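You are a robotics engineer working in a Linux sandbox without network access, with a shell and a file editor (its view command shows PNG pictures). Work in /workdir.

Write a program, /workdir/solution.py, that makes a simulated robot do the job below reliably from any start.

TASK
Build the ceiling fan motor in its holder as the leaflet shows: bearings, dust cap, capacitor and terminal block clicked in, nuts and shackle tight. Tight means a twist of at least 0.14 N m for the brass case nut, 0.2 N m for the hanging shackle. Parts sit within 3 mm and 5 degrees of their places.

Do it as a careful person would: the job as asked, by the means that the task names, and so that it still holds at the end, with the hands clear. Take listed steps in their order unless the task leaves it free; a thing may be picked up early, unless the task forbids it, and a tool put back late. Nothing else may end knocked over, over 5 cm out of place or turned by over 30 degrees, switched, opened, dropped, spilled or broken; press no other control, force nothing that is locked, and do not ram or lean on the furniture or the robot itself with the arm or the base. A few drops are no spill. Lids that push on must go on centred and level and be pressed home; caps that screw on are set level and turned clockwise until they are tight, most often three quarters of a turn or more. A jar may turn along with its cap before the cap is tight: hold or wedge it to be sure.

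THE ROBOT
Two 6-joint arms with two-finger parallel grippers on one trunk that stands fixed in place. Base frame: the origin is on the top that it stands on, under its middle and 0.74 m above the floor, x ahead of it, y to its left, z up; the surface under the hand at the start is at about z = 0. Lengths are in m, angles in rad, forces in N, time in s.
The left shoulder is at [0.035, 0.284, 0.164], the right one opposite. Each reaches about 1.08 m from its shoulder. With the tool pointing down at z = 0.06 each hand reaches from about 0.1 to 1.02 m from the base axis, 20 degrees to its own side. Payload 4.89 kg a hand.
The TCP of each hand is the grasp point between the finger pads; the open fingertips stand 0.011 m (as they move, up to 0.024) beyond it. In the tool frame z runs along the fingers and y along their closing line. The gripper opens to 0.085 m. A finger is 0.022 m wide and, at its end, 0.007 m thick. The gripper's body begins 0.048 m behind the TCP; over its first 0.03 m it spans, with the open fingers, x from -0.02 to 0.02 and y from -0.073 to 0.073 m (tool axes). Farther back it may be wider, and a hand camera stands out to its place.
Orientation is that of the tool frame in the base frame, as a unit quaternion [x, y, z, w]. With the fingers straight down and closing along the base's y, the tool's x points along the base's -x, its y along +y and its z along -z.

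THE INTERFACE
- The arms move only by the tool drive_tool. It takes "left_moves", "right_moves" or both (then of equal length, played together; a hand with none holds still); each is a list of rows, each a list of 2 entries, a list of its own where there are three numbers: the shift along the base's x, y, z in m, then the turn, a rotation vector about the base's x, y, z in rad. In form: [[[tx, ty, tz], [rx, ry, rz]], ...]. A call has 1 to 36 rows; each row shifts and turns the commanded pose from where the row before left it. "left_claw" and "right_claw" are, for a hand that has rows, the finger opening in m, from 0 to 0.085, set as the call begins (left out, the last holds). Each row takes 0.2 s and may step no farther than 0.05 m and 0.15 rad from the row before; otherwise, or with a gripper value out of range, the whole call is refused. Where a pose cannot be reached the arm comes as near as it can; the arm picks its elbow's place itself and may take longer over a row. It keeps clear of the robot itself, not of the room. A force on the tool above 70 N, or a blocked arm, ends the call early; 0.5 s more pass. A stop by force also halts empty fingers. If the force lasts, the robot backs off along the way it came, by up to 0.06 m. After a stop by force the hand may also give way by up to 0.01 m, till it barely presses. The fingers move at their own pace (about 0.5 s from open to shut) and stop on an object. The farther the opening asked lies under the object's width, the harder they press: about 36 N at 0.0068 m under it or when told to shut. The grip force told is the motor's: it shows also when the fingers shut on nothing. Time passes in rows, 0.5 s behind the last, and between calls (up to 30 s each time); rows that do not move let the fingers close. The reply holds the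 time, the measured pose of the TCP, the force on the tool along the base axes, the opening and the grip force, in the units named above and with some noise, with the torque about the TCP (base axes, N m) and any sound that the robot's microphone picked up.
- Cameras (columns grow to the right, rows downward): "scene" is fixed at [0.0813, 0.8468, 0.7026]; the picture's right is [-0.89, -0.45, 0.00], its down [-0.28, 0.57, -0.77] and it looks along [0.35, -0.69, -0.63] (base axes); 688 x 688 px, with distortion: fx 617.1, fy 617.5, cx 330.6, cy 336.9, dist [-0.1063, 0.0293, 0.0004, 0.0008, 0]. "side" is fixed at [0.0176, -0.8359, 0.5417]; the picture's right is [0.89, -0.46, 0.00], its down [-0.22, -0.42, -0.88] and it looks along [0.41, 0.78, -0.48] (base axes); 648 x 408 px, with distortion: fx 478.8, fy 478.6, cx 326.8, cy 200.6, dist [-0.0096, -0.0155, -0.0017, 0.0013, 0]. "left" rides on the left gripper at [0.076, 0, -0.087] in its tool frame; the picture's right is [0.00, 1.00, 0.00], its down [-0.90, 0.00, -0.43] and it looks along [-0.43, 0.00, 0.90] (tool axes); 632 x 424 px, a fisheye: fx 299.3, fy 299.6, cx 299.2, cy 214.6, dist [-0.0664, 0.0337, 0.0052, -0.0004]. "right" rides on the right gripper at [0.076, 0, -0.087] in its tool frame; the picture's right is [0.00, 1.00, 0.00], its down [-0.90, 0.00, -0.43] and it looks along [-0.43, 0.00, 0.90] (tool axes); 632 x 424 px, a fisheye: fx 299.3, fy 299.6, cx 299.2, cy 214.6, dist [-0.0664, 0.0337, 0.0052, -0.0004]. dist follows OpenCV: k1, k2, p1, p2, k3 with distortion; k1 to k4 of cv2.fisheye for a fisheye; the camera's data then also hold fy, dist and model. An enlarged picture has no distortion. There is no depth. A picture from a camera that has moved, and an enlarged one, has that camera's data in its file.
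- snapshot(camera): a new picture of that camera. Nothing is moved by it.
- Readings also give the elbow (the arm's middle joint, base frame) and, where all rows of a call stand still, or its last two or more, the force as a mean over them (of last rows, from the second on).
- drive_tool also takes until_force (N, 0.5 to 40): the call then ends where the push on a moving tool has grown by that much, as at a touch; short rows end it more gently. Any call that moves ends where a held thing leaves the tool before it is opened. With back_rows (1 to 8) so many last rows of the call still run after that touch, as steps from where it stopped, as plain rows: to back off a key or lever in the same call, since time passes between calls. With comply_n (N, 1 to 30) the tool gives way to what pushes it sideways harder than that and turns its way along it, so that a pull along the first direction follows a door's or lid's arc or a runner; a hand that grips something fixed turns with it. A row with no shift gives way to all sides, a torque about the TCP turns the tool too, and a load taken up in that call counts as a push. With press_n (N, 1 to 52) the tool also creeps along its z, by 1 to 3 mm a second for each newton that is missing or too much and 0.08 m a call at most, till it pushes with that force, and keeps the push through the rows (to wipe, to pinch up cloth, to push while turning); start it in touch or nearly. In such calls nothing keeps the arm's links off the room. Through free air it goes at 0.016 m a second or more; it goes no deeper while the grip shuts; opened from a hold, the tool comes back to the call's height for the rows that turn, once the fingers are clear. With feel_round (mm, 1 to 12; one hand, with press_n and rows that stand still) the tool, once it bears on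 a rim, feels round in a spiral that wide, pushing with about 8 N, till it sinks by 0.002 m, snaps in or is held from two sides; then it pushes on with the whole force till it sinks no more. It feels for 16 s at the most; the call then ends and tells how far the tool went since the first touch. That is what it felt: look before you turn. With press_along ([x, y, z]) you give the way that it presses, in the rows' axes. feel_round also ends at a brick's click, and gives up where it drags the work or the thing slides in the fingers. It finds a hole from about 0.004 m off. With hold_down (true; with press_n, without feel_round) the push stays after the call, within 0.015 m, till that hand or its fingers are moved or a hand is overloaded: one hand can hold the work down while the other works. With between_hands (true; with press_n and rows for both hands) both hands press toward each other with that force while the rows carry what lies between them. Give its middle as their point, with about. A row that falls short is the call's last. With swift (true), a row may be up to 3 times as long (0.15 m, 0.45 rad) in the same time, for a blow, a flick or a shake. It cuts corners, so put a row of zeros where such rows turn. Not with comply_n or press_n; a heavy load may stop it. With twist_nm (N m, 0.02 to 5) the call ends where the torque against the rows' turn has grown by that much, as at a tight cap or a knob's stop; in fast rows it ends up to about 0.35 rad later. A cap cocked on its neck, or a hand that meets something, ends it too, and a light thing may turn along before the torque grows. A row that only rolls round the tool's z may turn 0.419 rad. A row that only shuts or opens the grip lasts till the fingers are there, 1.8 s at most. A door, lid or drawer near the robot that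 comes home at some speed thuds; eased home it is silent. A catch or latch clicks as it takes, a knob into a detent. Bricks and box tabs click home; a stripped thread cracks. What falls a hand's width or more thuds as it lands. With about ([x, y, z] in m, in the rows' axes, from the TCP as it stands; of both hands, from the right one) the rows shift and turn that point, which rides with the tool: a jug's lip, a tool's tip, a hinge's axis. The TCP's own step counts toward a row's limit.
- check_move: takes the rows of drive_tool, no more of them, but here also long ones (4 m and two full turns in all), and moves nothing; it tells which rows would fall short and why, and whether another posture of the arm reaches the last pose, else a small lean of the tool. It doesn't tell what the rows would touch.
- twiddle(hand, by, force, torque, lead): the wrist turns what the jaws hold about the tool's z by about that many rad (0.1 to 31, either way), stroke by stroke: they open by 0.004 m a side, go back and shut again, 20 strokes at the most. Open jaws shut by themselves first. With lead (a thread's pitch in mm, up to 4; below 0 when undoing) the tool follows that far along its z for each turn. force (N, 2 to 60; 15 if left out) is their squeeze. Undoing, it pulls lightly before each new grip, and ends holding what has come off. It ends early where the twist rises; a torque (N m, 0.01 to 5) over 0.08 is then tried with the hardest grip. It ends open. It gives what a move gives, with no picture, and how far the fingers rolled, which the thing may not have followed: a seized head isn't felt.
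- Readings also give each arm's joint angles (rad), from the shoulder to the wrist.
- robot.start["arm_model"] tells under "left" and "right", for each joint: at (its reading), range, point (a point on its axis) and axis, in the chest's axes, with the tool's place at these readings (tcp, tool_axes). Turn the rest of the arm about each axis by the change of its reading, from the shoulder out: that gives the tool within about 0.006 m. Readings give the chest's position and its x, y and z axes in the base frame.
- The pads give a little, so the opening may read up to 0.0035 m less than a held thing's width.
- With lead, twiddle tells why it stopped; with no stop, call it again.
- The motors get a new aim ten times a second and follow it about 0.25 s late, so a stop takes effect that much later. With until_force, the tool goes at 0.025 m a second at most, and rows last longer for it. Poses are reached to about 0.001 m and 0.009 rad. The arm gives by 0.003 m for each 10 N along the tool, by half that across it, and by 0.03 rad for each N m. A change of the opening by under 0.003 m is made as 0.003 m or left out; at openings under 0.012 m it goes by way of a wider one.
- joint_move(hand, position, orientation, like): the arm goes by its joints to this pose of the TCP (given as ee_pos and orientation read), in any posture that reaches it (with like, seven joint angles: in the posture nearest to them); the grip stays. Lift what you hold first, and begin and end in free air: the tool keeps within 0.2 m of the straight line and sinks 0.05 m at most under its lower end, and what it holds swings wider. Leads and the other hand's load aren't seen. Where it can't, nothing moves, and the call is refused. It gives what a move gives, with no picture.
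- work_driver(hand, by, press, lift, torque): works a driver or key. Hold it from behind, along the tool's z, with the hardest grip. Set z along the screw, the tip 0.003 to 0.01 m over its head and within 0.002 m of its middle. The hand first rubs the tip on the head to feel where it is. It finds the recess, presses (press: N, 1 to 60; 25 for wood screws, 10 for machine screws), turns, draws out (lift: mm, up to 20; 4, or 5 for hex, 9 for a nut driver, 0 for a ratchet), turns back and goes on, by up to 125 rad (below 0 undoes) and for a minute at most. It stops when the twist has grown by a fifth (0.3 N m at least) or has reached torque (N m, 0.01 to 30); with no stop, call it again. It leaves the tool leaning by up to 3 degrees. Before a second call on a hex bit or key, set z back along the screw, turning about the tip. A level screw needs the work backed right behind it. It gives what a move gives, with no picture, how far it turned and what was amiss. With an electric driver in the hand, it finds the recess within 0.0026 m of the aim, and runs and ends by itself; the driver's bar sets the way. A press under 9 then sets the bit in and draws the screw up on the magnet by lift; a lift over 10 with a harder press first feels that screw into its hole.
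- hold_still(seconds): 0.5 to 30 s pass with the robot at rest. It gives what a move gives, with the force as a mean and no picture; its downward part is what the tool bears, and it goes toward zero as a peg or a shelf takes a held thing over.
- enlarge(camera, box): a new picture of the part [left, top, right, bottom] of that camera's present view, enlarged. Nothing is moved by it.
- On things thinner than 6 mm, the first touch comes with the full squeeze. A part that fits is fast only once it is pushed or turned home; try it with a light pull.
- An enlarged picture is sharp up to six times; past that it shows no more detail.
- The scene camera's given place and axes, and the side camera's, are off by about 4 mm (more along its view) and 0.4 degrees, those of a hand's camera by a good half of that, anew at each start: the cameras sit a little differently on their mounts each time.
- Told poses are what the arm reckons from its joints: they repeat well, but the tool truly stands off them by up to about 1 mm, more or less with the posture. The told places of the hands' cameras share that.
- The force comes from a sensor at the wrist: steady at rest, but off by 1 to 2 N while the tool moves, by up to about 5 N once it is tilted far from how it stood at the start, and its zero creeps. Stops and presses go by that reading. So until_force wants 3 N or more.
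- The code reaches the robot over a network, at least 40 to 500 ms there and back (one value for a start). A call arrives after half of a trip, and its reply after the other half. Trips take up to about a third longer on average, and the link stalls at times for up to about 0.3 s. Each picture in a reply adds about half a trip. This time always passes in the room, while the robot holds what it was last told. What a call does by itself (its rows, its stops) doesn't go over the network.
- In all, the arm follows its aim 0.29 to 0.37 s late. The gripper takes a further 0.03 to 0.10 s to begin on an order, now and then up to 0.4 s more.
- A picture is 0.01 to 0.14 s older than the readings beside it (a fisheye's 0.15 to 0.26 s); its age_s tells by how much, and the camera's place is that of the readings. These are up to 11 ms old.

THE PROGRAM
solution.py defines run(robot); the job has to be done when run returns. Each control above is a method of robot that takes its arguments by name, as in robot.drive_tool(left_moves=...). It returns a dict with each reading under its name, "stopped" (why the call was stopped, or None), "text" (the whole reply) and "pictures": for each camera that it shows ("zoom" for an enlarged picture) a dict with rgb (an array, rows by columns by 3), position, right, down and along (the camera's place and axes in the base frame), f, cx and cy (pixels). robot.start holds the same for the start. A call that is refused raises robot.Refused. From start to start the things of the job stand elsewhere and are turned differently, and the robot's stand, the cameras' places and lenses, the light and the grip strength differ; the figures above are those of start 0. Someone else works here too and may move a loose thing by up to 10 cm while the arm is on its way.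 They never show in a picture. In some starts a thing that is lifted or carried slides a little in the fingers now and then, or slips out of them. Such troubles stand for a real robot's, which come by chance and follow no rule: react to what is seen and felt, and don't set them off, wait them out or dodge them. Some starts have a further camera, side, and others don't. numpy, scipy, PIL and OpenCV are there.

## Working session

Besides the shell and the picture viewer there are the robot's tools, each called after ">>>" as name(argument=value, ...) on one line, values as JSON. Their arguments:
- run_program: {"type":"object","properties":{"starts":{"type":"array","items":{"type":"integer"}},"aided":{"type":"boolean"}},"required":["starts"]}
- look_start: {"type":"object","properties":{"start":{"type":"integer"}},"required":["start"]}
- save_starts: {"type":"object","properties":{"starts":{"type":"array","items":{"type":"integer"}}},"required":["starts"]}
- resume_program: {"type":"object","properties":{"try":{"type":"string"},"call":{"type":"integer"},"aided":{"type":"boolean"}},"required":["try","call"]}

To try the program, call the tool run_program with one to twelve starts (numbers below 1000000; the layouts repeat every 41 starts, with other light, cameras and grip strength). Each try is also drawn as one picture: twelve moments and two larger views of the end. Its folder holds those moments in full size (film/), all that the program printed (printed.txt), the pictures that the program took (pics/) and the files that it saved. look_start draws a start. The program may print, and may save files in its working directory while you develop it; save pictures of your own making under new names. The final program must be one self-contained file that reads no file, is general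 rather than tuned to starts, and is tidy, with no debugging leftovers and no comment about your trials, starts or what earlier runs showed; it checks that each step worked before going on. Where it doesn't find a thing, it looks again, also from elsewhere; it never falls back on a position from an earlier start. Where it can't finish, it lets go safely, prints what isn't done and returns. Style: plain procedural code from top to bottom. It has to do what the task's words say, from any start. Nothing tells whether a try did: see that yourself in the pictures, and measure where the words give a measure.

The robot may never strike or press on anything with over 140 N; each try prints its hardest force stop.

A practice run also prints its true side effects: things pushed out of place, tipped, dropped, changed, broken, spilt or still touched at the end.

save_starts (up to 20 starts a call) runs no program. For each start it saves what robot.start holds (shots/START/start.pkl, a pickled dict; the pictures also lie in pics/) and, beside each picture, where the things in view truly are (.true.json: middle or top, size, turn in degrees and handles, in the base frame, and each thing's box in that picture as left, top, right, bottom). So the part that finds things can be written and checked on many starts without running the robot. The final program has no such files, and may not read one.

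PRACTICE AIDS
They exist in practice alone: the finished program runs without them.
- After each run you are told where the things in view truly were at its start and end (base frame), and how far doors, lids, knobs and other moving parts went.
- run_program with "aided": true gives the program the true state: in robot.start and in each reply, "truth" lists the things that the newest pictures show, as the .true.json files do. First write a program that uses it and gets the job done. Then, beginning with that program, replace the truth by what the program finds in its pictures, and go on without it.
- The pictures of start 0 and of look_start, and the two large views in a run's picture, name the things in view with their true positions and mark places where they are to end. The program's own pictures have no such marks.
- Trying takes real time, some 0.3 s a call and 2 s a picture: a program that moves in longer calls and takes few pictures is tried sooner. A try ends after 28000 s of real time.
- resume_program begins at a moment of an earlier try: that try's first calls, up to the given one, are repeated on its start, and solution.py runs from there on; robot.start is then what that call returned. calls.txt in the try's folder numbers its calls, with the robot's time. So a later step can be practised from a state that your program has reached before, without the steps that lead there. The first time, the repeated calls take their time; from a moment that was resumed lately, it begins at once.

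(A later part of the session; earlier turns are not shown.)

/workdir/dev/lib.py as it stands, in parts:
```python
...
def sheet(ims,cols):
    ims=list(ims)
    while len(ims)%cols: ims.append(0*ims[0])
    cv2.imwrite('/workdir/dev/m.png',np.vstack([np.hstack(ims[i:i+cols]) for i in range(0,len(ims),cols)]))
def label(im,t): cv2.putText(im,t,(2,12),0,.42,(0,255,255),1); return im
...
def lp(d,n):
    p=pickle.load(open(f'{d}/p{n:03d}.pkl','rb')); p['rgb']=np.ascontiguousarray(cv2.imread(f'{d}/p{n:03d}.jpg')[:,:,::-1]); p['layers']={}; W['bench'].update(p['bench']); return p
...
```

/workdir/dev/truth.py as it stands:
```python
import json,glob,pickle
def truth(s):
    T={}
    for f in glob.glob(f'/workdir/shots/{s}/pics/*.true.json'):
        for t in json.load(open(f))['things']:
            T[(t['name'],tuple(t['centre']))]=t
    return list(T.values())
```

```bash
cd /workdir && cat src/50_look.py
```

```text
# ---------------------------------------------------------------- looking round

SEARCH_ORDER = [['cover'], ['canopy'], ['stator'], ['rotor ring'], ['carrier plate'],
                ['blue bearing', 'red bearing', 'dust cap'], ['washer'],
                ['capacitor', 'shackle', 'terminal block', 'sleeve', 'spacer', 'nut']]
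KEYED = ('cover', 'carrier plate', 'terminal block', 'shackle')
REVERSIBLE = ('red bearing', 'blue bearing', 'spacer', 'sleeve', 'washer')


def begin(robot):
    W.clear()
    W.update(robot=robot, reading=robot.start, shapes=build_shapes(), things=[], held={}, bench={}, aim={}, camera={},
             lens={}, mount={}, offset={hand: np.zeros(3) for hand in HANDS}, parked={}, surroundings=np.array([[2., 0, 0]]), wall=1.)
    for hand in HANDS:
        W['aim'][hand], W['mount'][hand], W['parked'][hand] = tool(hand), np.eye(4), None
        W['lens'][hand] = (robot.start['pictures'] if hand in robot.start['pictures']
                           else call('snapshot', camera=hand)['pictures'])[hand]
        W['camera'][hand] = inverse(tool(hand)) @ camera_frame(W['lens'][hand])


def measure_bench(hand, pics):
    tone = np.vstack([tones(pic['rgb'][::4, ::4]).reshape(-1, 3) for pic in pics])
    W['bench'][hand] = np.median(tone[(tone[:, 1] > 0.1) & (tone[:, 2] > 0.1)], 0)
    for pic in pics:
        pic['layers'].clear()


def from_above(hand, x, y):
    """A wide picture of the bench round this place."""
    lean, back = (0.35, 0.) if x < 0.33 else (0., 0.07)
    travel(hand, view_pose(downward(np.pi, lean), np.array([x - back, y, 0.41]), 0, 0), claw=0.085)
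    return photo(hand, (x, y, 0), 0.2)


def find_holder():
    """Finds the case in its holder, and measures on it the cameras' mounts and how the two arms' readings differ."""
    cases = {}
    for hand in HANDS:
        make_way(hand, 0)
        for x, y in ((0.36, -0.03), (0.42, 0.1), (0.42, -0.15)):
            pic = from_above(hand, x, y)
            measure_bench(hand, [pic])
            W.pop('case', None)
            found = [thing for thing in find(['case'], [pic], []) if thing['score'] > 0.45]
            if found:
                break
        else:
            raise Trouble('the case is nowhere to be seen')
        W['case'] = found[0]
        W['surroundings'], W['wall'] = surroundings(), W['case']['T'][0, 3] + WALL
        middle, pics = W['case']['T'][:3, 3] + 0.03 * UP, []
        for height, yaws in ((0.21, (0, -1.6, 1.6)), (0.1, (2.2, 0, -2.2))):
            for yaw in yaws:
                travel(hand, frame(middle + height * UP, downward(np.pi + yaw)))
                pics.append(photo(hand, middle, 0.092))
        cases[hand] = measure_mount(hand, pics)
    middle = np.mean([T[:3, 3] for T in cases.values()], 0) * [1, 1, 0]
    for hand in HANDS:
        W['offset'][hand] = middle - cases[hand][:3, 3]
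        W['aim'][hand] = shifted(W['aim'][hand], W['offset'][hand])
    W['case']['T'] = frame(middle, rot(np.mean([heading(T[:3, 0]) for T in cases.values()]) * UP))
    W['things'] = [W['case'], dict(kind='holder', T=W['case']['T'])]


def survey_places(shift=0.):
    """Each hand's places for pictures from above that together show the whole bench."""
    x, y, _ = W['case']['T'][:3, 3]
    return [(hand, ahead + shift, y + columns[i] + shift * MIRROR[hand][1])
            for hand, columns in (('left', (0.05, 0.3)), ('right', (-0.17, -0.4)))
            for ahead, i in ((0.22, 0), (x + 0.15, 0), (x + 0.2, 1), (0.27, 1))]


def survey_pictures():
    pics = []
    for hand in HANDS[::-1]:
        make_way(hand, 1)
        taken = [from_above(*place) for place in survey_places() if place[0] == hand]
        measure_bench(hand, taken)
        pics += taken
    return pics


def add_found(wanted, pics):
    """Looks for the wanted kinds in the pictures and notes them as loose parts."""
    for group in SEARCH_ORDER:
        if group == ['washer'] and not any(thing['kind'] == 'tray' for thing in W['things']):
            washers = find(['washer'] * 2, pics, W['things'])
            W['things'] += find(['tray'], pics, W['things'] + washers) + find(['stand'], pics, W['things'])
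        W['things'] += [dict(thing, loose=True) for thing in find([kind for kind in wanted if kind in group], pics, W['things'])]


def forget(thing):
    W['things'] = [other for other in W['things'] if other is not thing]


def screened(pic, thing):
    """The picture, with the other things that hide some of this one noted as its screens."""
    points, screens = thinned(cloud_of(thing), 60), pic['screens'][:1]
    for other in W['things']:
        if other is not thing and norm(middle_of(other) - middle_of(thing)) < form_of(other)['size'] + form_of(thing)['size'] + 0.06:
            faces = moved(other['T'], form_of(other)['faces'])
            if hidden(pic['eye'], points + 0.001 * UP, faces).mean() > 0.03:
                screens = screens + [faces]
    return dict(pic, screens=screens)


def unobstructed(eye, thing):
    """The share of the thing that no other thing hides from there."""
    points, share = thinned(cloud_of(thing), 30) + 0.002 * UP, 1.
    line = np.linspace(middle_of(thing), eye, 12)
    for other in W['things']:
        if other is not thing and norm(line - middle_of(other)).min() < form_of(other)['size'] + form_of(thing)['size']:
            share -= hidden(moved(inverse(other['T']), eye), moved(inverse(other['T']), points), form_of(other)['faces']).mean()
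    return share


def hand_costs(point):
    """How far it goes against the grain to use each hand at this point."""
    return {hand: 3 * max(0., point[1] * MIRROR[hand][1] + 0.03) + 0.15 * (W['parked'][hand] is not None) for hand in HANDS}


def close_ups(thing, size, hand=None):
    """Two pictures of the thing from near by, from directions that differ."""
    point, boxes = middle_of(thing), hand_boxes(0.085)
    distance = 0.185 + 0.8 * size
    options = []
    for side, cost in hand_costs(point).items():
        for park in range(len(PARKS)) if hand in (None, side) else ():
            for yaw in np.arange(12) * np.pi / 6:
                for lean in (0, 0.3, 0.55, 0.8):
                    away = abs(rotvec(downward(yaw) @ tool(side)[:3, :3].T)[2])
                    options.append((cost + 0.3 * (W['parked'][OTHER[side]] != park) + 0.1 * away + lean, side, park, yaw, lean))
    best, arounds = None, {}
    for cost, side, park, yaw, lean in sorted(options):
        if best and cost > best[0]:
            break
        poses = [view_pose(downward(yaw, lean), point, distance, slant) for slant in (lean * 0.6 - 0.08, lean * 0.3 + 0.5)]
        around = arounds.setdefault((side, park), None) or scene(side, park=park)
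        arounds[side, park] = around
        if all(arm_room(side, T, boxes, around) is not None and room_at(T, boxes, around) > 0.02 for T in poses):
            cost += 2 * sum(1 - unobstructed(moved(T, CAMERA_AT), thing) for T in poses)
            best = min(best or (np.inf,), (cost, side, park, poses), key=lambda item: item[0])
    if best is None:
        raise Trouble(f"no view of the {thing['kind']}")
    _, side, park, poses = best
    make_way(side, park)
    pics = []
    for T in poses:
        travel(side, T, claw=0.085)
        pics.append(photo(side, point, size))
    return pics


def leaning_axes(kind):
    """All ways a part may lie or lean, some 15 degrees apart."""
    tips = [np.zeros(3)] + [level(a * 2 * np.pi / n) * angle for angle, n in ((0.27, 6), (0.55, 12), (0.8, 12)) for a in range(n)]
    kept, round_part = [], kind not in ('shackle', 'terminal block')
    for tip in tips if round_part else tips[:7]:
        for way, period, _ in KINDS[kind][3][:None if round_part else 1]:
            for R in rest_axes(way, period):
                R = rot(tip) @ R
                nearest = max((abs(R[:, 2] @ K[:, 2]) if kind in REVERSIBLE else R[:, 2] @ K[:, 2] for K in kept), default=0)
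                if not round_part or nearest < 0.975:
                    kept.append(R)
    return kept


def best_pose(kind, axes, middle, pics, reach, tries):
    """The best match in the pictures of a part with one of these axes, round the middle: (score, pose)."""
    form = W['shapes'][kind]
    poses = [frame(middle - R @ form['middle'], R) for R in axes]
    best = (-1, None)
    for _, T in search(form, poses, pics, reach, 0.8 * MM, np.arange(-14, 15, 2) * MM)[:tries]:
        T = search(form, [T], pics, 2 * MM, 0.5 * MM, np.arange(-3, 4) * MM)[0][1]
        T = fit(form, T, pics, (2, 2, 2, 6, 6, 6), reaches=(1.5, 1, 0.7, 0.5, 0.35, 0.25))
        best = max(best, (match(form, T, pics), T), key=lambda item: item[0])
    return best


def lay_flat(thing, pics):
    """Puts a part that was measured as lying nearly flat on something exactly so."""
    form, T = form_of(thing), thing['T']
    ups = [rot(way)[2] * sign for way, _, _ in KINDS[thing['kind']][3] for sign in (1, -1)]
    if thing['kind'] not in KEYED and len(ups) > 2:
        ups.append(unit(T[2, :3] * (1, 1, 0)))
    up = max(ups, key=lambda up: up @ T[2, :3])
    if up @ T[2, :3] > np.cos(0.07):
        T = turned(T, swing(T[:3, :3] @ up, UP), middle_of(thing))
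        low = (form['cloud'] @ up).min() + T[2, 3]
        others = [other for other in W['things'] if other is not thing]
        drop = min((z - low for z in supports(middle_of(thing), others)), key=abs)
        T = shifted(T, drop * UP * (abs(drop) < 0.0025))
        thing['T'] = fit(form, T, pics, (1, 1, 0.02, 0.02, 0.02, 2), reaches=(0.7, 0.5, 0.35, 0.25))


def inspect(thing):
    """Measures a loose part's pose, and its kind, from near by. Tells whether it was there."""
    kind, middle, small = thing['kind'], middle_of(thing), form_of(thing)['size'] < 0.04
    pics = close_ups(thing, form_of(thing)['size'] + 0.016)
    pics = [screened(pic, thing) if small else pic for pic in pics]
    axes = [rot([0, 0, yaw]) @ thing['T'][:3, :3] for yaw in (0, -0.15, 0.15)]
    score, T = best_pose(kind, axes, middle, pics, 0.01, 2)
    if score < 0.72 and small:
        for other in ('nut', 'spacer') if kind in ('nut', 'spacer') else (kind,):
            rival = best_pose(other, leaning_axes(other), middle, pics, 0.012, 6)
            if rival[0] > score + 0.02:
                (score, T), kind = rival, other
    if score < 0.42:
        return False
    if kind != thing['kind']:
        doubles = [other for other in W['things'] if other.get('loose') and other['kind'] == kind and not other.get('sure')]
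        if doubles:
            min(doubles, key=lambda other: other['score'])['kind'] = thing['kind']
    thing.update(kind=kind, T=T, score=score, sure=True)
    lay_flat(thing, pics)
    return True


def confirmed(thing, kind):
    """Inspects a part, and forgets it if it is not there. Tells whether it is there and of this kind."""
    W['last seen'] = middle_of(thing)
    if not inspect(thing):
        forget(thing)
        return False
    return thing['kind'] == kind


def locate(kind):
    """A loose part of this kind, measured from near by. If none is where it was, the bench is searched again."""
    for _ in range(4):
        known = [thing for thing in W['things'] if thing['kind'] == kind and thing.get('loose')]
        if known:
            thing = max(known, key=lambda thing: thing['score'] + (thing['T'][2, 2] > 0.95) + thing.get('chosen', 0))
            if confirmed(thing, kind):
                return thing
    phantoms, near = [], W['last seen']
    for shift in (0, 0.06):
        pics = []
        for hand, x, y in sorted(survey_places(shift), key=lambda place: norm(near[:2] - place[1:])):
            make_way(hand, 1)
            pics.append(from_above(hand, x, y))
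            last = len(pics) == 8
            for _ in range(3 if last else 1):
                for thing in find([kind], pics if last else pics[-1:], W['things'] + phantoms):
                    log('found again', kind, round(thing['score'], 2), mm(middle_of(thing)))
                    if last or thing['score'] > 0.5:
                        phantoms.append(dict(thing))
                        W['things'].append(thing)
                        thing['loose'] = True
                        if confirmed(thing, kind):
                            return thing
    raise Lost(f'the {kind} cannot be found')
```

```bash
cd /workdir && cat src/60_grip.py src/70_handle.py
```

```text
# ---------------------------------------------------------------- choosing a grip

# Of each part, in mm: half its width at the grip, the stretch of its height that the pads may touch and how low they
# may reach as it is fitted. Then in degrees the least, the best and the greatest lean of the hand for fitting it.
GRIPS = {'red bearing': (16, 0, 10, 5, (-30, 10, 50)),
         'rotor ring': (6.2, 3, 17, 9, (-30, 0, 30)),
         'stator': (4.9, 116, 148, 100, (-50, 0, 50)),
         'spacer': (10.7, 0, 14, 3, (-60, 40, 60)),
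         'cover': (22, 25, 36.5, 26.5, (30, 40, 60)),
         'washer': (8, 0, 2, -2.5, (-20, 0, 30)),
         'nut': (9.9, 16, 28, 14, (0, 0, 0)),
         'blue bearing': (17.5, 0, 11, 5, (20, 40, 60)),
         'dust cap': (25, 0, 11, 1.5, (20, 40, 60)),
         'carrier plate': (9.4, 11, 27.8, 11.5, (0, 30, 60)),
         'terminal block': (15, 0, 11.5, 6, (-40, 0, 40)),
         'capacitor': (12.6, 18, 38, 18, (-50, 0, 50)),
         'sleeve': (9.4, 8, 27, 8, (0, 30, 60)),
         'canopy': (14.8, 56, 68, 57.5, (0, 30, 50)),
         'shackle': (16.2, 32, 53, 28, (0, 0, 0))}
FINGER_ROOM = 0.004
STEEPEST = np.radians(62)


def stations(kind, T):
    """Where the part can be gripped: a frame whose y is the closing line, the width, and the length along z to touch."""
    half, low, high = np.array(GRIPS[kind][:3]) * MM
    middle, found = (low + high) / 2 * UP, []
    for yaw in range(0, 360, 90 if kind in ('terminal block', 'shackle') else 15):
        R = rot(np.radians(yaw) * UP)
        width = {'terminal block': 0.0154, 'shackle': 0.0266}.get(kind, 2 * half) if yaw % 180 else 2 * half
        for out in (0.0537, -0.0537) if kind == 'rotor ring' else (0,):
            found.append((frame(middle + out * R[:, 1], R), width, high - low))
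    if abs(T[2, 2]) < 0.5 and kind in ('nut', 'spacer', 'sleeve', 'capacitor', 'shackle'):
        length, up = W['shapes'][kind]['height'], unit(T[2, :3] * [1, 1, 0])
        found += [(frame(length / 2 * UP, np.c_[cross(way, up), way, up]), length, 0.01) for way in (UP, -UP)]
    return found


def seat_pads(S, width, length, lean, floors, aside):
    """The tool's pose on the part that gives the pads the longest touch at a station, and that length.

    floors: planes (normal, height) in the part's frame that the pads stay above."""
    R, tip = S[:3, :3] @ downward(0, lean), finger_reach(width)
    x, z = (grid.ravel() * MM for grid in np.meshgrid(np.arange(-12, 12.1), np.arange(-15, 40, 0.5)))
    corners = box_corners(hand_boxes(width + 2 * FINGER_ROOM, width)[:2]).reshape(-1, 3)
    along = np.linspace(-0.5, 0.5, 25) * length
    touch = length * np.mean((abs(x[:, None] + along * np.sin(lean)) < 0.0095)
                             & (abs(z[:, None] - along * np.cos(lean) - tip + 0.01875) < 0.01725), 1)
    for normal, height in floors:
        n = normal @ R
        touch *= (corners @ n).min() - x * n[0] - z * n[2] + normal @ S[:3, 3] > height - 1e-5
    i = np.argmax(touch - 0.2 * abs(x - aside) + 0.1 * z * (touch > 0))
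    return frame(S[:3, 3] - R @ (x[i], 0, z[i]), R), touch[i]


def grips_on(thing, fitting):
    """All grips on the part as it lies, each with a cost. With fitting, only those with which it can be fitted."""
    kind, form, grips = thing['kind'], form_of(thing), []
    floor, (least, best, most) = GRIPS[kind][3] * MM, GRIPS[kind][4]
    ground = cloud_of(thing)[:, 2].min() + (-0.0025 if kind == 'washer' and thing['T'][2, 3] > 0.015 else
                                            0.0003 if kind == 'washer' else 0.0015)
    flipped = turned(thing['T'], thing['T'][:3, 0] * np.pi, middle_of(thing))
    for T in (thing['T'], flipped) if kind in REVERSIBLE else (thing['T'],):
        seats = {}
        for S, width, length in stations(kind, T):
            slope = abs(T[2, :3] @ S[:3, 1])
            for lean in range(least, most + 1, 10) if fitting else range(-170, 181, 10):
                steep = np.pi - tilt_of(T[:3, :3] @ S[:3, :3] @ downward(0, np.radians(lean)))
                if steep > STEEPEST or slope > 0.6 or (S[2, 2] < 0.9 and fitting):
                    continue
                for rise in (0, 0.005):
                    floors = [(T[2, :3], ground + rise - T[2, 3]), (UP, floor) if fitting else (UP, 0.0015 - (abs(lean) > 62))]
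                    key = (lean, rise, width, *np.round(T[2, :3] @ S[:3, :3], 2))
                    if key not in seats:
                        G, touch = seat_pads(S, width, length, np.radians(lean), floors, -0.004 * (kind == 'washer'))
                        seats[key] = inverse(S) @ G, touch
                    G, touch = seats[key]
                    if touch > min(0.002, 0.4 * length):
                        cost = 0.3 * steep ** 2 + 2 * slope + 20 * rise + 0.004 / (touch + 0.002) + 0.01 * abs(lean - best) * fitting
                        grips.append(dict(cost=cost, T=T, S=S, G=S @ G, width=width, lean=lean))
    return grips


def boxes_for(grip):
    return hand_boxes(grip['width'] + 2 * FINGER_ROOM, grip['width'])


def hover_height(thing, T, width):
    """How far the hand has to rise from its grip for the fingertips to be well above the part."""
    tips = moved(T, box_corners(hand_boxes(width)[:2]))[..., 2].min()
    return max(cloud_of(thing)[:, 2].max() - tips + 0.012, 0.03)


def crowding(room):
    """The cost of having so little room."""
    return np.inf if room < 0.0007 else 0.0015 / room


def hand_cost(T, boxes, around):
    """The cost, for its lack of room, of the hand's coming straight down to this pose."""
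    cost = 0
    for z in (0, 0.012, 0.03):
        if cost < np.inf:
            cost = max(cost, crowding(room_at(shifted(T, z * UP), boxes, around, most=0.01)))
    return cost


def arm_fits(hand, T, boxes, around, rise):
    return all(arm_room(hand, shifted(T, z * UP), boxes, around) is not None for z in (0, rise))


def best_goal(hand, grip, goals, around):
    """Of the (cost, pose) goals for the part the one that suits this grip best: (cost, pose of the tool)."""
    boxes, options, best = boxes_for(grip), [], (np.inf, None)
    for cost, goal in goals:
        T = goal @ grip['G']
        q = joints_for(hand, T)
        if q is not None:
            options.append((cost + 0.1 * abs(q[5]) + 0.1 * abs(q[4] - np.pi / 2), T))
    for cost, T in sorted(options, key=lambda option: option[0]):
        if cost + crowding(0.008) < best[0]:
            cost += hand_cost(T, boxes, around)
            if cost < best[0] and arm_fits(hand, T, boxes, around, 0.09):
                best = (cost, T)
    return best


def plan_grip(thing, goals_for, fitting):
    """The best hand and grip to take the part from where it lies to one of its goals; None if there is none."""
    arounds = {(hand, park): scene(hand, [thing], park) for hand in HANDS for park in range(len(PARKS))}
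    own, costs = np.float32(thinned(form_of(thing)['cloud'], 1500).T), hand_costs(middle_of(thing))
    options = [(grip['cost'] + costs[hand] + 0.3 * (W['parked'][OTHER[hand]] != park), hand, park, grip)
               for grip in grips_on(thing, fitting) for hand, park in arounds]
    ends, best = {}, dict(cost=np.inf)
    for cost, hand, park, grip in sorted(options, key=lambda option: option[0]):
        G, T, boxes, around = grip['G'], grip['T'] @ grip['G'], boxes_for(grip), arounds[hand, park]
        key = (hand, park, *np.round(np.r_[inverse(G)[:3, 3] * 10, G[2, :3], G[0, :3] * (thing['kind'] in KEYED)], 3))
        if cost + grip.get('crowding', 0.15) + ends.get(key, (0.3,))[0] >= best['cost']:
            continue
        if 'crowding' not in grip:
            nearly_shut = hand_boxes(grip['width'] + 2 * FINGER_ROOM, grip['width'] + 0.003)
            grip['crowding'] = hand_cost(T, boxes, around) if hand_gap(G, nearly_shut, own, 0.002) > 0.0005 else np.inf
        cost += grip['crowding']
        if cost < best['cost'] and arm_fits(hand, T, boxes, around, hover_height(thing, T, grip['width'])):
            if key not in ends:
                ends[key] = best_goal(hand, grip, goals_for(hand, grip), around)
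            if cost + ends[key][0] < best['cost']:
                best = dict(grip, hand=hand, park=park, goal=ends[key][1] @ inverse(G), cost=cost + ends[key][0])
    return best if 'hand' in best else None


def free_spots(thing):
    """For each hand the places on the bench with the most room for setting the part down."""
    tree, spots = cKDTree(scene('right', [thing])['points'][:2].T), {}
    grid = np.array([(x, y, 0) for x in np.arange(0.2, 0.63, 0.015) for y in np.arange(-0.5, 0.45, 0.015)])
    grid = grid[[within_reach('part', spot + (0.06, 0, 0)) and within_reach('part', spot - (0, 0.05, 0)) for spot in grid]]
    room = tree.query(grid[:, :2])[0] - form_of(thing)['size']
    for hand in HANDS:
        reach = norm((grid * MIRROR[hand] - SHOULDER)[:, :2])
        cost = (0.015 / np.clip(room, 1e-4, 0.06) + 5 * np.maximum(0, abs(reach - 0.48) - 0.12) + 0.5 * norm(grid - middle_of(thing))
                + 3 * np.maximum(0, (grid * MIRROR[hand])[:, 1] - 0.1))
        spots[hand] = []
        for i in np.argsort(cost):
            if len(spots[hand]) < 3 and room[i] > 0.012 and all(norm(grid[i] - spot) > 0.06 for _, spot in spots[hand]):
                spots[hand].append((cost[i], grid[i]))
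    return spots


def plan_move(thing):
    """A plan to set the part down at a free place: upright, or else on its side so that it can be stood up next."""
    kind, spots, boxes = thing['kind'], free_spots(thing), hand_boxes(0.04)
    places = {}
    for hand in HANDS:
        around = scene(hand, [thing], 0)
        places[hand] = [(cost, spot, R) for cost, spot in spots[hand] for R in rest_axes(UPRIGHT, 360, 30)]
        for cost, spot, R in list(places[hand]) if len(KINDS[kind][3]) > 1 else ():
            T = frame(spot + 0.03 * UP, R @ downward(np.pi, 0.6))
            if hand_cost(T, boxes, around) < 0.2 and arm_fits(hand, T, boxes, around, 0.05):
                places[hand] += [(cost + 3, spot, R @ rot(ON_SIDE) @ rot(turn * UP)) for turn in (0, np.pi)]

    def goals_for(hand, grip):
        S = grip['S'][:3, :3]
        roll = rot(-heading(S[:, 0] if S[2, 2] > 0.9 else S[:, 2]) * UP)
        return [(cost, resting(kind, R @ roll, spot)) for cost, spot, R in places[hand]
                if (R @ roll @ grip['G'][:3, :3])[2, 2] < -np.cos(STEEPEST) and abs(R[2] @ roll @ S[:, 1]) < 0.1]

    return plan_grip(thing, goals_for, False)


# ---------------------------------------------------------------- picking up and setting down

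def lower(hand, T, force=5, step=0.002):
    """Lowers the tool to the pose, or till it meets something. Tells how far above the pose it has ended."""
    glide(hand, T, step, until_force=force)
    return tool(hand)[2, 3] - T[2, 3]


def rise(hand, height, **options):
    return glide(hand, shifted(W['aim'][hand], height * UP), 0.012, **options)


def set_fingers(hand, width):
    drive(hand, [], claw=width, wait=4)


def holding(hand):
    """Makes sure that the part is still between the fingers."""
    if abs(opening(hand) - W['held'][hand]['width']) > 0.0025:
        raise Missing(f"the {W['held'][hand]['kind']} has left the fingers")


def pick_up(thing, plan):
    hand, form, wide = plan['hand'], form_of(thing), plan['width'] + 2 * FINGER_ROOM
    thing['T'] = plan['T']
    height = hover_height(thing, thing['T'] @ plan['G'], plan['width'])
    make_way(hand, plan['park'])
    travel(hand, shifted(thing['T'] @ plan['G'], height * UP), claw=wide, wait=2)
    pics = [screened(photo(hand, middle_of(thing), form['size'] + 0.01), thing)]
    score, found = search(form, [thing['T']], pics, 0.008, 0.5 * MM)[0]
    T = fit(form, thing['T'], pics, (1, 1, 0.2, 0.3, 0.3, 2), reaches=(1, 0.7, 0.5, 0.35))
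    log('hover', thing['kind'], pics[0]['name'], round(score, 2), round(match(form, T, pics), 2), 'search', mm(found[:3, 3] - thing['T'][:3, 3]), 'fit', mm(T[:3, 3] - thing['T'][:3, 3]), deg(rotvec(T[:3, :3] @ thing['T'][:3, :3].T)))
    if score < 0.3 or apart(found, thing['T'])[0] > 0.003:
        raise Missing(f"the {thing['kind']} has been moved")
    thing['T'], grasp = T, T @ plan['G']
    settle(hand, shifted(grasp, height * UP))
    if lower(hand, shifted(grasp, 0.008 * UP), 6, 0.004) > 0.003 or lower(hand, grasp) > 0.002:
        rise(hand, height)
        raise Missing(f"the fingers met something at the {thing['kind']}")
    settle(hand, grasp)
    off = moved(inverse(tool(hand)), grasp[:3, 3])
    set_fingers(hand, 0)
    log('gripped', mm(off), 'width', mm(opening(hand)), mm(plan['width']), W['reading'][hand + '_grasp_force'], force_on(hand))
    if not -0.007 < opening(hand) - plan['width'] < 0.003:
        set_fingers(hand, wide)
        rise(hand, height)
        raise Missing(f"the fingers missed the {thing['kind']}")
    thing.update(grip=shifted(inverse(plan['G']), off * (1, 0, 1)), width=opening(hand), wide=wide)
    W['held'][hand] = thing
    rise(hand, 0.045, wait=1)
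    holding(hand)


def look_in_hand(hand):
    """Measures how the part sits in the fingers."""
    thing = W['held'][hand]
    holding(hand)
    form, T = form_of(thing), tool(hand) @ thing['grip']
    pics = [photo(hand, moved(T, form['middle']), form['size'] + 0.008)]
    F = fit(form, T, pics, (3, 2, 3, 1, 5, 1), tool(hand)[:3, :3], reaches=(1.5, 1, 0.7, 0.5, 0.35, 0.25))
    log('in hand', pics[0]['name'], round(match(form, T, pics), 2), round(match(form, F, pics), 2), mm((moved(F, form['middle']) - moved(T, form['middle'])) @ tool(hand)[:3, :3]), deg(rotvec(F[:3, :3] @ T[:3, :3].T) @ tool(hand)[:3, :3]))
    F = fit(form, T, pics, (1, 2, 0.1, 0.3, 0.3, 0.3), np.c_[cross(tool(hand)[:3, 1], pics[0]['axes'][2]), tool(hand)[:3, 1], pics[0]['axes'][2]], reaches=(1.5, 1, 0.7, 0.5, 0.35, 0.25))
    log('   tight', round(match(form, F, pics), 2), mm((moved(F, form['middle']) - moved(T, form['middle'])) @ tool(hand)[:3, :3]), deg(rotvec(F[:3, :3] @ T[:3, :3].T) @ tool(hand)[:3, :3]))
    thing['grip'] = inverse(tool(hand)) @ F


def carrying(hand, T):
    """The pose of the tool that puts the part it holds at this pose."""
    return T @ inverse(W['held'][hand]['grip'])


def let_go(hand):
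    """Opens the fingers and notes where the part is."""
    thing = W['held'].pop(hand)
    thing['T'] = tool(hand) @ thing['grip']
    set_fingers(hand, thing['wide'])
    return thing


def set_down(hand, T):
    travel(hand, carrying(hand, shifted(T, 0.03 * UP)))
    look_in_hand(hand)
    lower(hand, carrying(hand, shifted(T, 0.005 * UP)), 5, 0.003)
    short = lower(hand, carrying(hand, shifted(T, -0.004 * UP)), 3.5, 0.001)
    log('set down', mm(short - 0.004))
    thing = let_go(hand)
    thing.update(T=T, sure=False)
    rise(hand, hover_height(thing, tool(hand), thing['wide']))
```

```bash
cd /workdir && cat dev/common.py dev/e8.py dev/hooks.py dev/lib.py dev/sub.py dev/last.sh
```

```text
PARTS = ['red bearing', 'rotor ring', 'stator', 'spacer', 'cover'] + ['washer'] * 3 + ['nut'] * 3 + ['blue bearing', 'dust cap', 'carrier plate', 'terminal block', 'capacitor', 'sleeve', 'canopy', 'shackle']
def at(z, xy=(0, 0)): return W['case']['T'] @ frame(np.r_[xy, z] * MM)
def all_yaws(T, step=15): return [(0, T @ frame(R=R)) for R in rest_axes(UPRIGHT, 360, step)]
def fetch(kind, goals):
    for i in range(6):
      try:
        thing = locate(kind); thing['chosen'] = 2
        log('located', kind, DEV['n'] - 1, round(thing['score'], 2), mm(middle_of(thing)), deg(tilt_of(thing['T'])))
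        plan = plan_grip(thing, lambda h, g: goals, True)
        fitting = plan is not None
        plan = plan or plan_move(thing)
        log('plan', fitting, [plan[k] for k in ('hand', 'park', 'lean')], round(plan['cost'], 2), mm(plan['goal'][:3, 3]))
        pick_up(thing, plan)
        if fitting: return plan['hand'], thing, plan['goal']
        set_down(plan['hand'], plan['goal'])
      except Missing as e:
        log('MISSING', e); W['last seen'] = middle_of(thing); forget(thing); W['held'].clear()
def height(hand): return mm((tool(hand) @ W['held'][hand]['grip'])[:3, 3] - W['case']['T'][:3, 3])
def put(hand, goal, entry, home, force=5, xy=None):
    top = shifted(goal, (entry * MM - goal[2, 3]) * UP)
    if xy is not None: top[:2, 3] = xy
    travel(hand, carrying(hand, shifted(top, 0.025 * UP)), wait=2); look_in_hand(hand)
    glide(hand, carrying(hand, shifted(top, 0.004 * UP)), 0.005); settle(hand, carrying(hand, shifted(top, 0.004 * UP)))
    log('above', height(hand), force_on(hand)); checkpoint(W['held'][hand]['kind'].split()[0] + '_above')
    for z, step in ((entry - 4, 0.001), (home + 6, 0.0025), (home, 0.001)):
        T = shifted(top, (z - entry) * MM * UP); T[:2, 3] += (goal - top)[:2, 3] * min(1, (entry - z) / max(entry - 31, 1))
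        if T[2, 3] < height(hand)[2] * MM:
            short = lower(hand, carrying(hand, T), force, step); log('lowered', z, height(hand), force_on(hand))
            if short > 0.0025 and height(hand)[2] > home + 6:
                drive(hand, [], wait=5, press_n=9, press_along=[0, 0, -1], feel_round=3); log('felt', height(hand))
def press_top(hand, centre, width, force):
    R = W['aim'][hand][:3, :3]
    tip = np.array([-0.011 * np.sign(R[2, 0]) * (abs(R[2, 0]) > 0.08), 0, finger_reach(width)])
    T = frame(centre - R @ tip, R)
    glide(hand, shifted(T, 0.005 * UP), 0.005)
    set_fingers(hand, width)
    log('press touch', mm(lower(hand, shifted(T, -0.006 * UP), 4, 0.001) - 0.006))
    drive(hand, [], wait=10, press_n=force, press_along=[0, 0, -1]); log('pressed', mm(tool(hand)[:3, 3] - T[:3, 3]))
def done(thing, T, hand, up=0.05):
    thing.update(T=T, loose=False); rise(hand, up)
def shaft_tip():
    thing = dict(kind='shaft', T=at(21))
    pics = close_ups(thing, 0.05)
    form = W['shapes']['shaft']
    score, T = best_pose('shaft', [np.eye(3)], middle_of(thing), pics, 0.008, 1)
    log('shaft', pics[0]['name'], round(score, 2), mm(moved(T, 0.155 * UP) - W['case']['T'][:3, 3]), deg(T[:2, 2]))
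    return moved(T, 0.155 * UP)
def run(robot):
    try:
        restore(robot, glob.glob('/workdir/runs/014_start0/state_*_stator.pkl')[0])
        for t in W['things']:
            if t['kind'] == 'rotor ring': t['T'] = at(34)
        tip = shaft_tip()
        hand, thing, goal = fetch('spacer', all_yaws(at(59.3)))
        put(hand, goal, 176.5, 56, xy=tip[:2])
        let_go(hand); done(thing, at(59.3), hand, 0.13); checkpoint('spacer')
        tip = shaft_tip()
        hand, thing, goal = fetch('cover', all_yaws(at(42), 120)); log(force_on(hand))
        put(hand, goal, 176.5 - 23, 39, xy=tip[:2])
        let_go(hand); done(thing, goal, hand, 0.13); checkpoint('cover')
        for xy in STUDS:
            hand, thing, goal = fetch('washer', all_yaws(at(52, xy)))
            put(hand, goal, 63, 47)
            let_go(hand); done(thing, at(46.5, xy), hand, 0.04); photo(hand, middle_of(thing), 0.02); checkpoint('washer')
        hand, thing, goal = fetch('nut', [(0, T) for _, T in all_yaws(at(52, STUDS[1]))])
        travel(hand, carrying(hand, shifted(goal, 0.03 * UP)), wait=2); look_in_hand(hand)
        settle(hand, carrying(hand, shifted(goal, 0.015 * UP))); log(height(hand), goal @ inverse(thing['grip']), joints_of(hand))
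        lower(hand, carrying(hand, shifted(goal, -0.006 * UP)), 4, 0.001); log(height(hand)); checkpoint('nut_touch')
        photo(hand, at(55, STUDS[1])[:3, 3], 0.03)
    except Exception:
        log(traceback.format_exc())


# ======== dev hooks
import glob, pickle, time, os, sys, traceback, json
DEV = dict(n=0, calls=0, t0=time.time(), pics=[])
def log(*a):
    with open('log.txt', 'a') as f: print(f"[{DEV['calls']} {W['reading'].get('clock',0):.0f}s]", *a, file=f)
def mm(v): return (np.asarray(v) * 1000).round(1).tolist()
def deg(v): return np.degrees(v).round(1).tolist()
_call, _photo = call, photo
def call(name, **a):
    DEV['calls'] += 1
    r = _call(name, **a)
    DEV['last'] = r
    if r.get('stopped') or name in ('twiddle',) or any(k in a for k in ('press_n', 'twist_nm')) or 'thud' in r['text'] or 'sound' in r['text'] or 'click' in r['text']:
        h = 'left' if 'left_moves' in a or a.get('hand') == 'left' else 'right'
        log('  ', name, {k: v for k, v in a.items() if 'moves' not in k}, '->', [l[:170] for l in r['text'].split('\n') if not l.startswith(('left_', 'right_', 'chest', 'clock', 'left joints', 'right joints'))],
            mm(r[h + '_ee_pos']), 'F', r[h + '_ft_force'], 'M', r[h + '_torque'], 'w', r[h + '_width'])
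    if 'truth' in r:
        for t in r['truth']: DEV.setdefault('truth', {})[t['name']] = t
    return r
def photo(hand, point, size):
    pic = _photo(hand, point, size); DEV['n'] += 1; pic['name'] = n = f"p{DEV['n']:03d}"
    cv2.imwrite(n + '.jpg', pic['rgb'][:, :, ::-1], [cv2.IMWRITE_JPEG_QUALITY, 97])
    pickle.dump(dict({k: v for k, v in pic.items() if k not in ('rgb', 'layers')}, tool=tool(hand), width=opening(hand), bench=dict(W['bench']), call=DEV['calls']), open(n + '.pkl', 'wb'))
    return pic
def checkpoint(name):
    if DEV.get('nocheck'): return
    pickle.dump(dict(W={k: v for k, v in W.items() if k not in ('robot', 'shapes', 'reading')}, calls=DEV['calls'], n=DEV['n']), open(f"state_{DEV['calls']:04d}_{name}.pkl", 'wb'))
    log('== checkpoint', name, f"real {time.time()-DEV['t0']:.0f}s cpu {time.process_time():.0f}s")
def restore(robot, f):
    s = pickle.load(open(f, 'rb')); W.clear(); W.update(s['W'], robot=robot, reading=robot.start, shapes=build_shapes()); DEV.update(calls=s['calls'], n=s['n'])
import os; os.environ["OPENBLAS_NUM_THREADS"]="1"; import cv2; cv2.setNumThreads(1)
import glob, json, time, os, sys, pickle
for f in sorted(glob.glob('/workdir/src/*.py')): exec(compile(open(f).read(), f, 'exec'))
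W['shapes']=SH=build_shapes(); W['bench']={}
def load(f,hand=None):
    c=json.load(open(f[:-4]+'.json')); rgb=np.ascontiguousarray(cv2.imread(f)[:,:,::-1])
    hand=hand or ('left' if 'left' in f else 'right')
    return dict(rgb=rgb,eye=np.array(c['position']),axes=np.array([c['right'],c['down'],c['along']]),f=c['f'],centre=np.array([c['cx'],c['cy']]),screens=[],layers={},hand=hand,name=f)
def overlay(form,T,pic,size=420,crop=True):
    _,uv,n,l=outline(form,T,pic,3000)
    c=project(pic,moved(T,form['middle'])); r=form['size']*1.15*pic['f']/norm(moved(T,form['middle'])-pic['eye'])
    if not crop: c=np.array([316,316.]); r=316
    k=size/2/r; im=cv2.warpAffine(pic['rgb'][:,:,::-1].copy(),np.array([[k,0,size/2-k*c[0]],[0,k,size/2-k*c[1]]]),(size,size),flags=2)
    im=(255*(im/255.)**.75).astype(np.uint8)
    for p in (uv-c)*k+size/2: cv2.circle(im,(int(p[0]*8),int(p[1]*8)),6,(0,255,0),-1,cv2.LINE_AA,3)
    return im
def sheet(ims,cols):
    ims=list(ims)
    while len(ims)%cols: ims.append(0*ims[0])
    cv2.imwrite('/workdir/dev/m.png',np.vstack([np.hstack(ims[i:i+cols]) for i in range(0,len(ims),cols)]))
def label(im,t): cv2.putText(im,t,(2,12),0,.42,(0,255,255),1); return im
sys.path.insert(0,'/workdir/dev')
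from truth import truth
NAMES={'bright rotor ring':'rotor ring','rewound stator':'stator','brass spacer':'spacer','small copper-brown cover':'cover','case washer':'washer','blue carrier plate':'carrier plate','black rubber sleeve':'sleeve','copper-brown canopy':'canopy','red-sealed bearing':'red bearing','brass case nut':'nut','blue-sealed bearing':'blue bearing','steel dust cap':'dust cap'}
def survey_dir(s): return '/workdir/runs/007_start0' if s==0 else f'/workdir/runs/008_start{s}'
def lp(d,n):
    p=pickle.load(open(f'{d}/p{n:03d}.pkl','rb')); p['rgb']=np.ascontiguousarray(cv2.imread(f'{d}/p{n:03d}.jpg')[:,:,::-1]); p['layers']={}; W['bench'].update(p['bench']); return p
def state(d,name=''):
    s=pickle.load(open(sorted(glob.glob(f'{d}/state_*{name}*.pkl'))[-1],'rb')); W.update(s['W']); return s
def mm(v): return (np.asarray(v)*1000).round(1).tolist()
def deg(v): return np.degrees(v).round(1).tolist()
def sub(f,a,b,n=1):
    f='/workdir/src/'+f if '/' not in f else f
    s=open(f).read(); assert s.count(a)==n,(f,a,s.count(a)); open(f,'w').write(s.replace(a,b))
def between(f,a,b,new):
    f='/workdir/src/'+f if '/' not in f else f
    s=open(f).read(); i=s.index(a); j=s.index(b,i) if b else len(s); open(f,'w').write(s[:i]+new+s[j:])
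#!/bin/bash
# last.sh START [skip lines]
d=$(ls -d /workdir/runs/*_start$1 | tail -1); echo $d; tail -n +${2:-1} $d/log.txt | sed 's/drive_tool //; s/the force on the tool changed by as much as was asked[^]]*/force/; s/np.float[0-9]*//g' | cut -c1-${W:-330}
```

```bash
cd /workdir && ls runs/016_start0 | head -80 | tr '\n' ' ' && grep -v "drive_tool" runs/016_start0/log.txt | cut -c1-220 | head -60
```

```text
calls.txt film film.png log.txt p035.jpg p035.pkl p036.jpg p036.pkl p037.jpg p037.pkl p038.jpg p038.pkl p039.jpg p039.pkl p040.jpg p040.pkl p041.jpg p041.pkl p042.jpg p042.pkl p043.jpg p043.pkl p044.jpg p044.pkl p045.jpg p045.pkl p046.jpg p046.pkl p047.jpg p047.pkl p048.jpg p048.pkl p049.jpg p049.pkl p050.jpg p050.pkl p051.jpg p051.pkl p052.jpg p052.pkl p053.jpg p053.pkl p054.jpg p054.pkl p055.jpg p055.pkl p056.jpg p056.pkl p057.jpg p057.pkl p058.jpg p058.pkl p059.jpg p059.pkl p060.jpg p060.pkl p061.jpg p061.pkl p062.jpg p062.pkl p063.jpg p063.pkl p064.jpg p064.pkl p065.jpg p065.pkl p066.jpg p066.pkl p067.jpg p067.pkl p068.jpg p068.pkl p069.jpg p069.pkl p070.jpg p070.pkl p071.jpg p071.pkl p072.jpg p072.pkl [139 357s] shaft p035 0.55 [-1.0, -1.2, 176.8] [-1.5, -0.4]
[143 364s] located spacer 37 0.84 [227.3, -243.4, 7.0] 0.0
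[143 364s] plan True ['right', 0, 50] 1.32 [365.6, 30.4, 59.3]
[145 373s] hover spacer p039 0.87 0.87 search [-1.5, 0.0, 0.0] fit [-1.4, -0.1, -0.0] [0.1, 0.1, -0.0]
[152 385s] gripped [0.4, 0.0, 0.1] width 21.1 21.4 36.2 [0.  2.2 1.2]
[155 393s] in hand p040 0.52 0.68 [1.9, 0.7, -2.1] [0.3, -5.0, 0.5]
[155 393s]    tight 0.69 [0.5, 0.7, 0.3] [0.0, 0.0, 0.0]
[159 400s] above [-0.8, -1.7, 180.1] [-1.9  0.2  1.3]
[159 400s] == checkpoint spacer_above real 39s cpu 2s
[160 403s] lowered 172.5 [-0.9, -2.0, 171.9] [-1.4  0.5  1.7]
[161 410s] lowered 62 [0.0, -1.7, 92.9] [-1.7  0.3  1.9]
[162 434s] felt [1.5, 0.5, 58.1]
[163 435s] lowered 56 [1.7, 0.7, 58.2] [-1.  -0.2  2.2]
[165 441s] == checkpoint spacer real 104s cpu 2s
[169 448s] shaft p041 0.54 [1.2, -0.1, 176.6] [-1.3, -0.4]
[174 460s] located cover 43 0.76 [440.8, 230.8, 18.5] 0.0
[174 460s] plan True ['left', 0, 40] 0.98 [365.6, 30.4, 42.0]
[176 468s] hover cover p045 0.25 -0.08 search [-7.5, -2.5, 0.0] fit [-0.2, 0.0, -0.0] [0.0, 0.0, -0.7]
[176 468s] MISSING the cover has been moved
[180 482s] found again cover 0.85 [448.6, 302.2, 18.2]
[184 488s] located cover 47 0.77 [448.8, 302.1, 18.5] 0.0
[184 488s] plan True ['left', 1, 40] 0.89 [365.6, 30.4, 42.0]
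[186 495s] hover cover p049 0.73 0.74 search [0.0, 0.5, 0.0] fit [0.2, 0.5, 0.0] [0.1, -0.1, -0.4]
[195 510s] gripped [0.5, -0.6, 0.5] width 43.7 44.0 35.4 [-1.3 -1.  -0.6]
[196 512s] [ 0.2 -0.9 -3.4]
[198 519s] in hand p050 0.45 0.73 [-1.3, 1.1, -0.4] [-0.1, 0.1, -0.2]
[198 519s]    tight 0.73 [-1.2, 1.1, -0.5] [-0.2, 0.0, -0.1]
[202 526s] above [1.0, -0.5, 157.4] [ 0.3  0.6 -2.4]
[202 526s] == checkpoint cover_above real 164s cpu 6s
[203 529s] lowered 149.5 [1.8, -0.5, 149.6] [ 0.3  0.5 -1.7]
[204 537s] lowered 45 [0.9, -0.2, 63.0] [-0.4  0.2 -1.7]
[205 555s] felt [3.9, 1.4, 61.6]
[206 556s] lowered 39 [3.9, 1.4, 61.7] [-0.4  1.1 -2.4]
[207 574s] felt [6.3, 1.3, 61.7]
[209 580s] == checkpoint cover real 235s cpu 6s
[214 592s] located washer 51 0.87 [438.0, -258.6, 21.0] 0.0
[214 592s] plan True ['right', 0, 0] 2.27 [438.6, 30.3, 52.0]
[216 594s] hover washer p053 0.83 0.82 search [0.0, 0.0, 0.0] fit [0.1, -0.2, -0.1] [0.1, 0.0, -0.1]
[225 610s] gripped [0.0, -0.1, -0.0] width 16.0 16.0 35.9 [-0.3  0.7  0.2]
[229 623s] in hand p054 0.48 0.82 [-2.9, -0.5, 2.1] [0.4, -1.7, 0.0]
[229 623s]    tight 0.83 [-1.1, -0.5, -0.5] [-0.0, -0.0, -0.0]
[233 630s] above [73.8, 0.5, 69.2] [ 1.3 -0.4 35.4]
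[233 630s] == checkpoint washer_above real 271s cpu 6s
[234 631s] lowered 59 [73.9, 0.4, 69.5] [-0.6  0.1  3.9]
[235 648s] felt [76.8, -0.1, 69.3]
[236 650s] lowered 53 [76.7, -0.1, 69.3] [-0.2  1.4  3.1]
[237 667s] felt [79.5, 0.9, 69.2]
[238 669s] lowered 47 [79.6, 0.6, 69.3] [-1.7  2.1  3. ]
[239 686s] felt [82.7, 0.6, 69.2]
[242 691s] == checkpoint washer real 401s cpu 7s
[247 707s] located washer 56 0.88 [437.8, -304.4, 21.0] 0.0
[247 707s] plan True ['right', 0, 0] 2.44 [329.2, 93.6, 52.0]
[250 719s] hover washer p058 0.83 0.85 search [-0.5, 0.0, 0.0] fit [-0.1, 0.0, 0.0] [0.0, 0.0, 0.0]
[257 731s] gripped [-0.3, 0.1, -0.1] width 16.0 16.0 34.9 [-0.7  0.5  0.4]
[261 745s] in hand p059 0.51 0.73 [-0.7, -0.3, 2.5] [-0.8, -0.2, 0.0]
[261 745s]    tight 0.72 [0.7, -0.4, 0.4] [0.0, 0.1, -0.0]
[265 752s] above [-36.5, 63.6, 68.6] [-3.8 -0.2 15.4]
[265 752s] == checkpoint washer_above real 468s cpu 7s
[266 753s] lowered 59 [-36.6, 63.7, 68.6] [-0.4  0.9  1.6]
[267 771s] felt [-33.5, 63.0, 68.4]
```

```bash
cd /workdir && python3 - <<'E'
exec(open('dev/lib.py').read())
d='runs/016_start0'
ims=[label(np.ascontiguousarray(lp(d,n)['rgb'][:,:,::-1]),str(n)) for n in (47,48,49,50,40,54)]
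sheet(ims,3)
E
```

```text
(no output)
```

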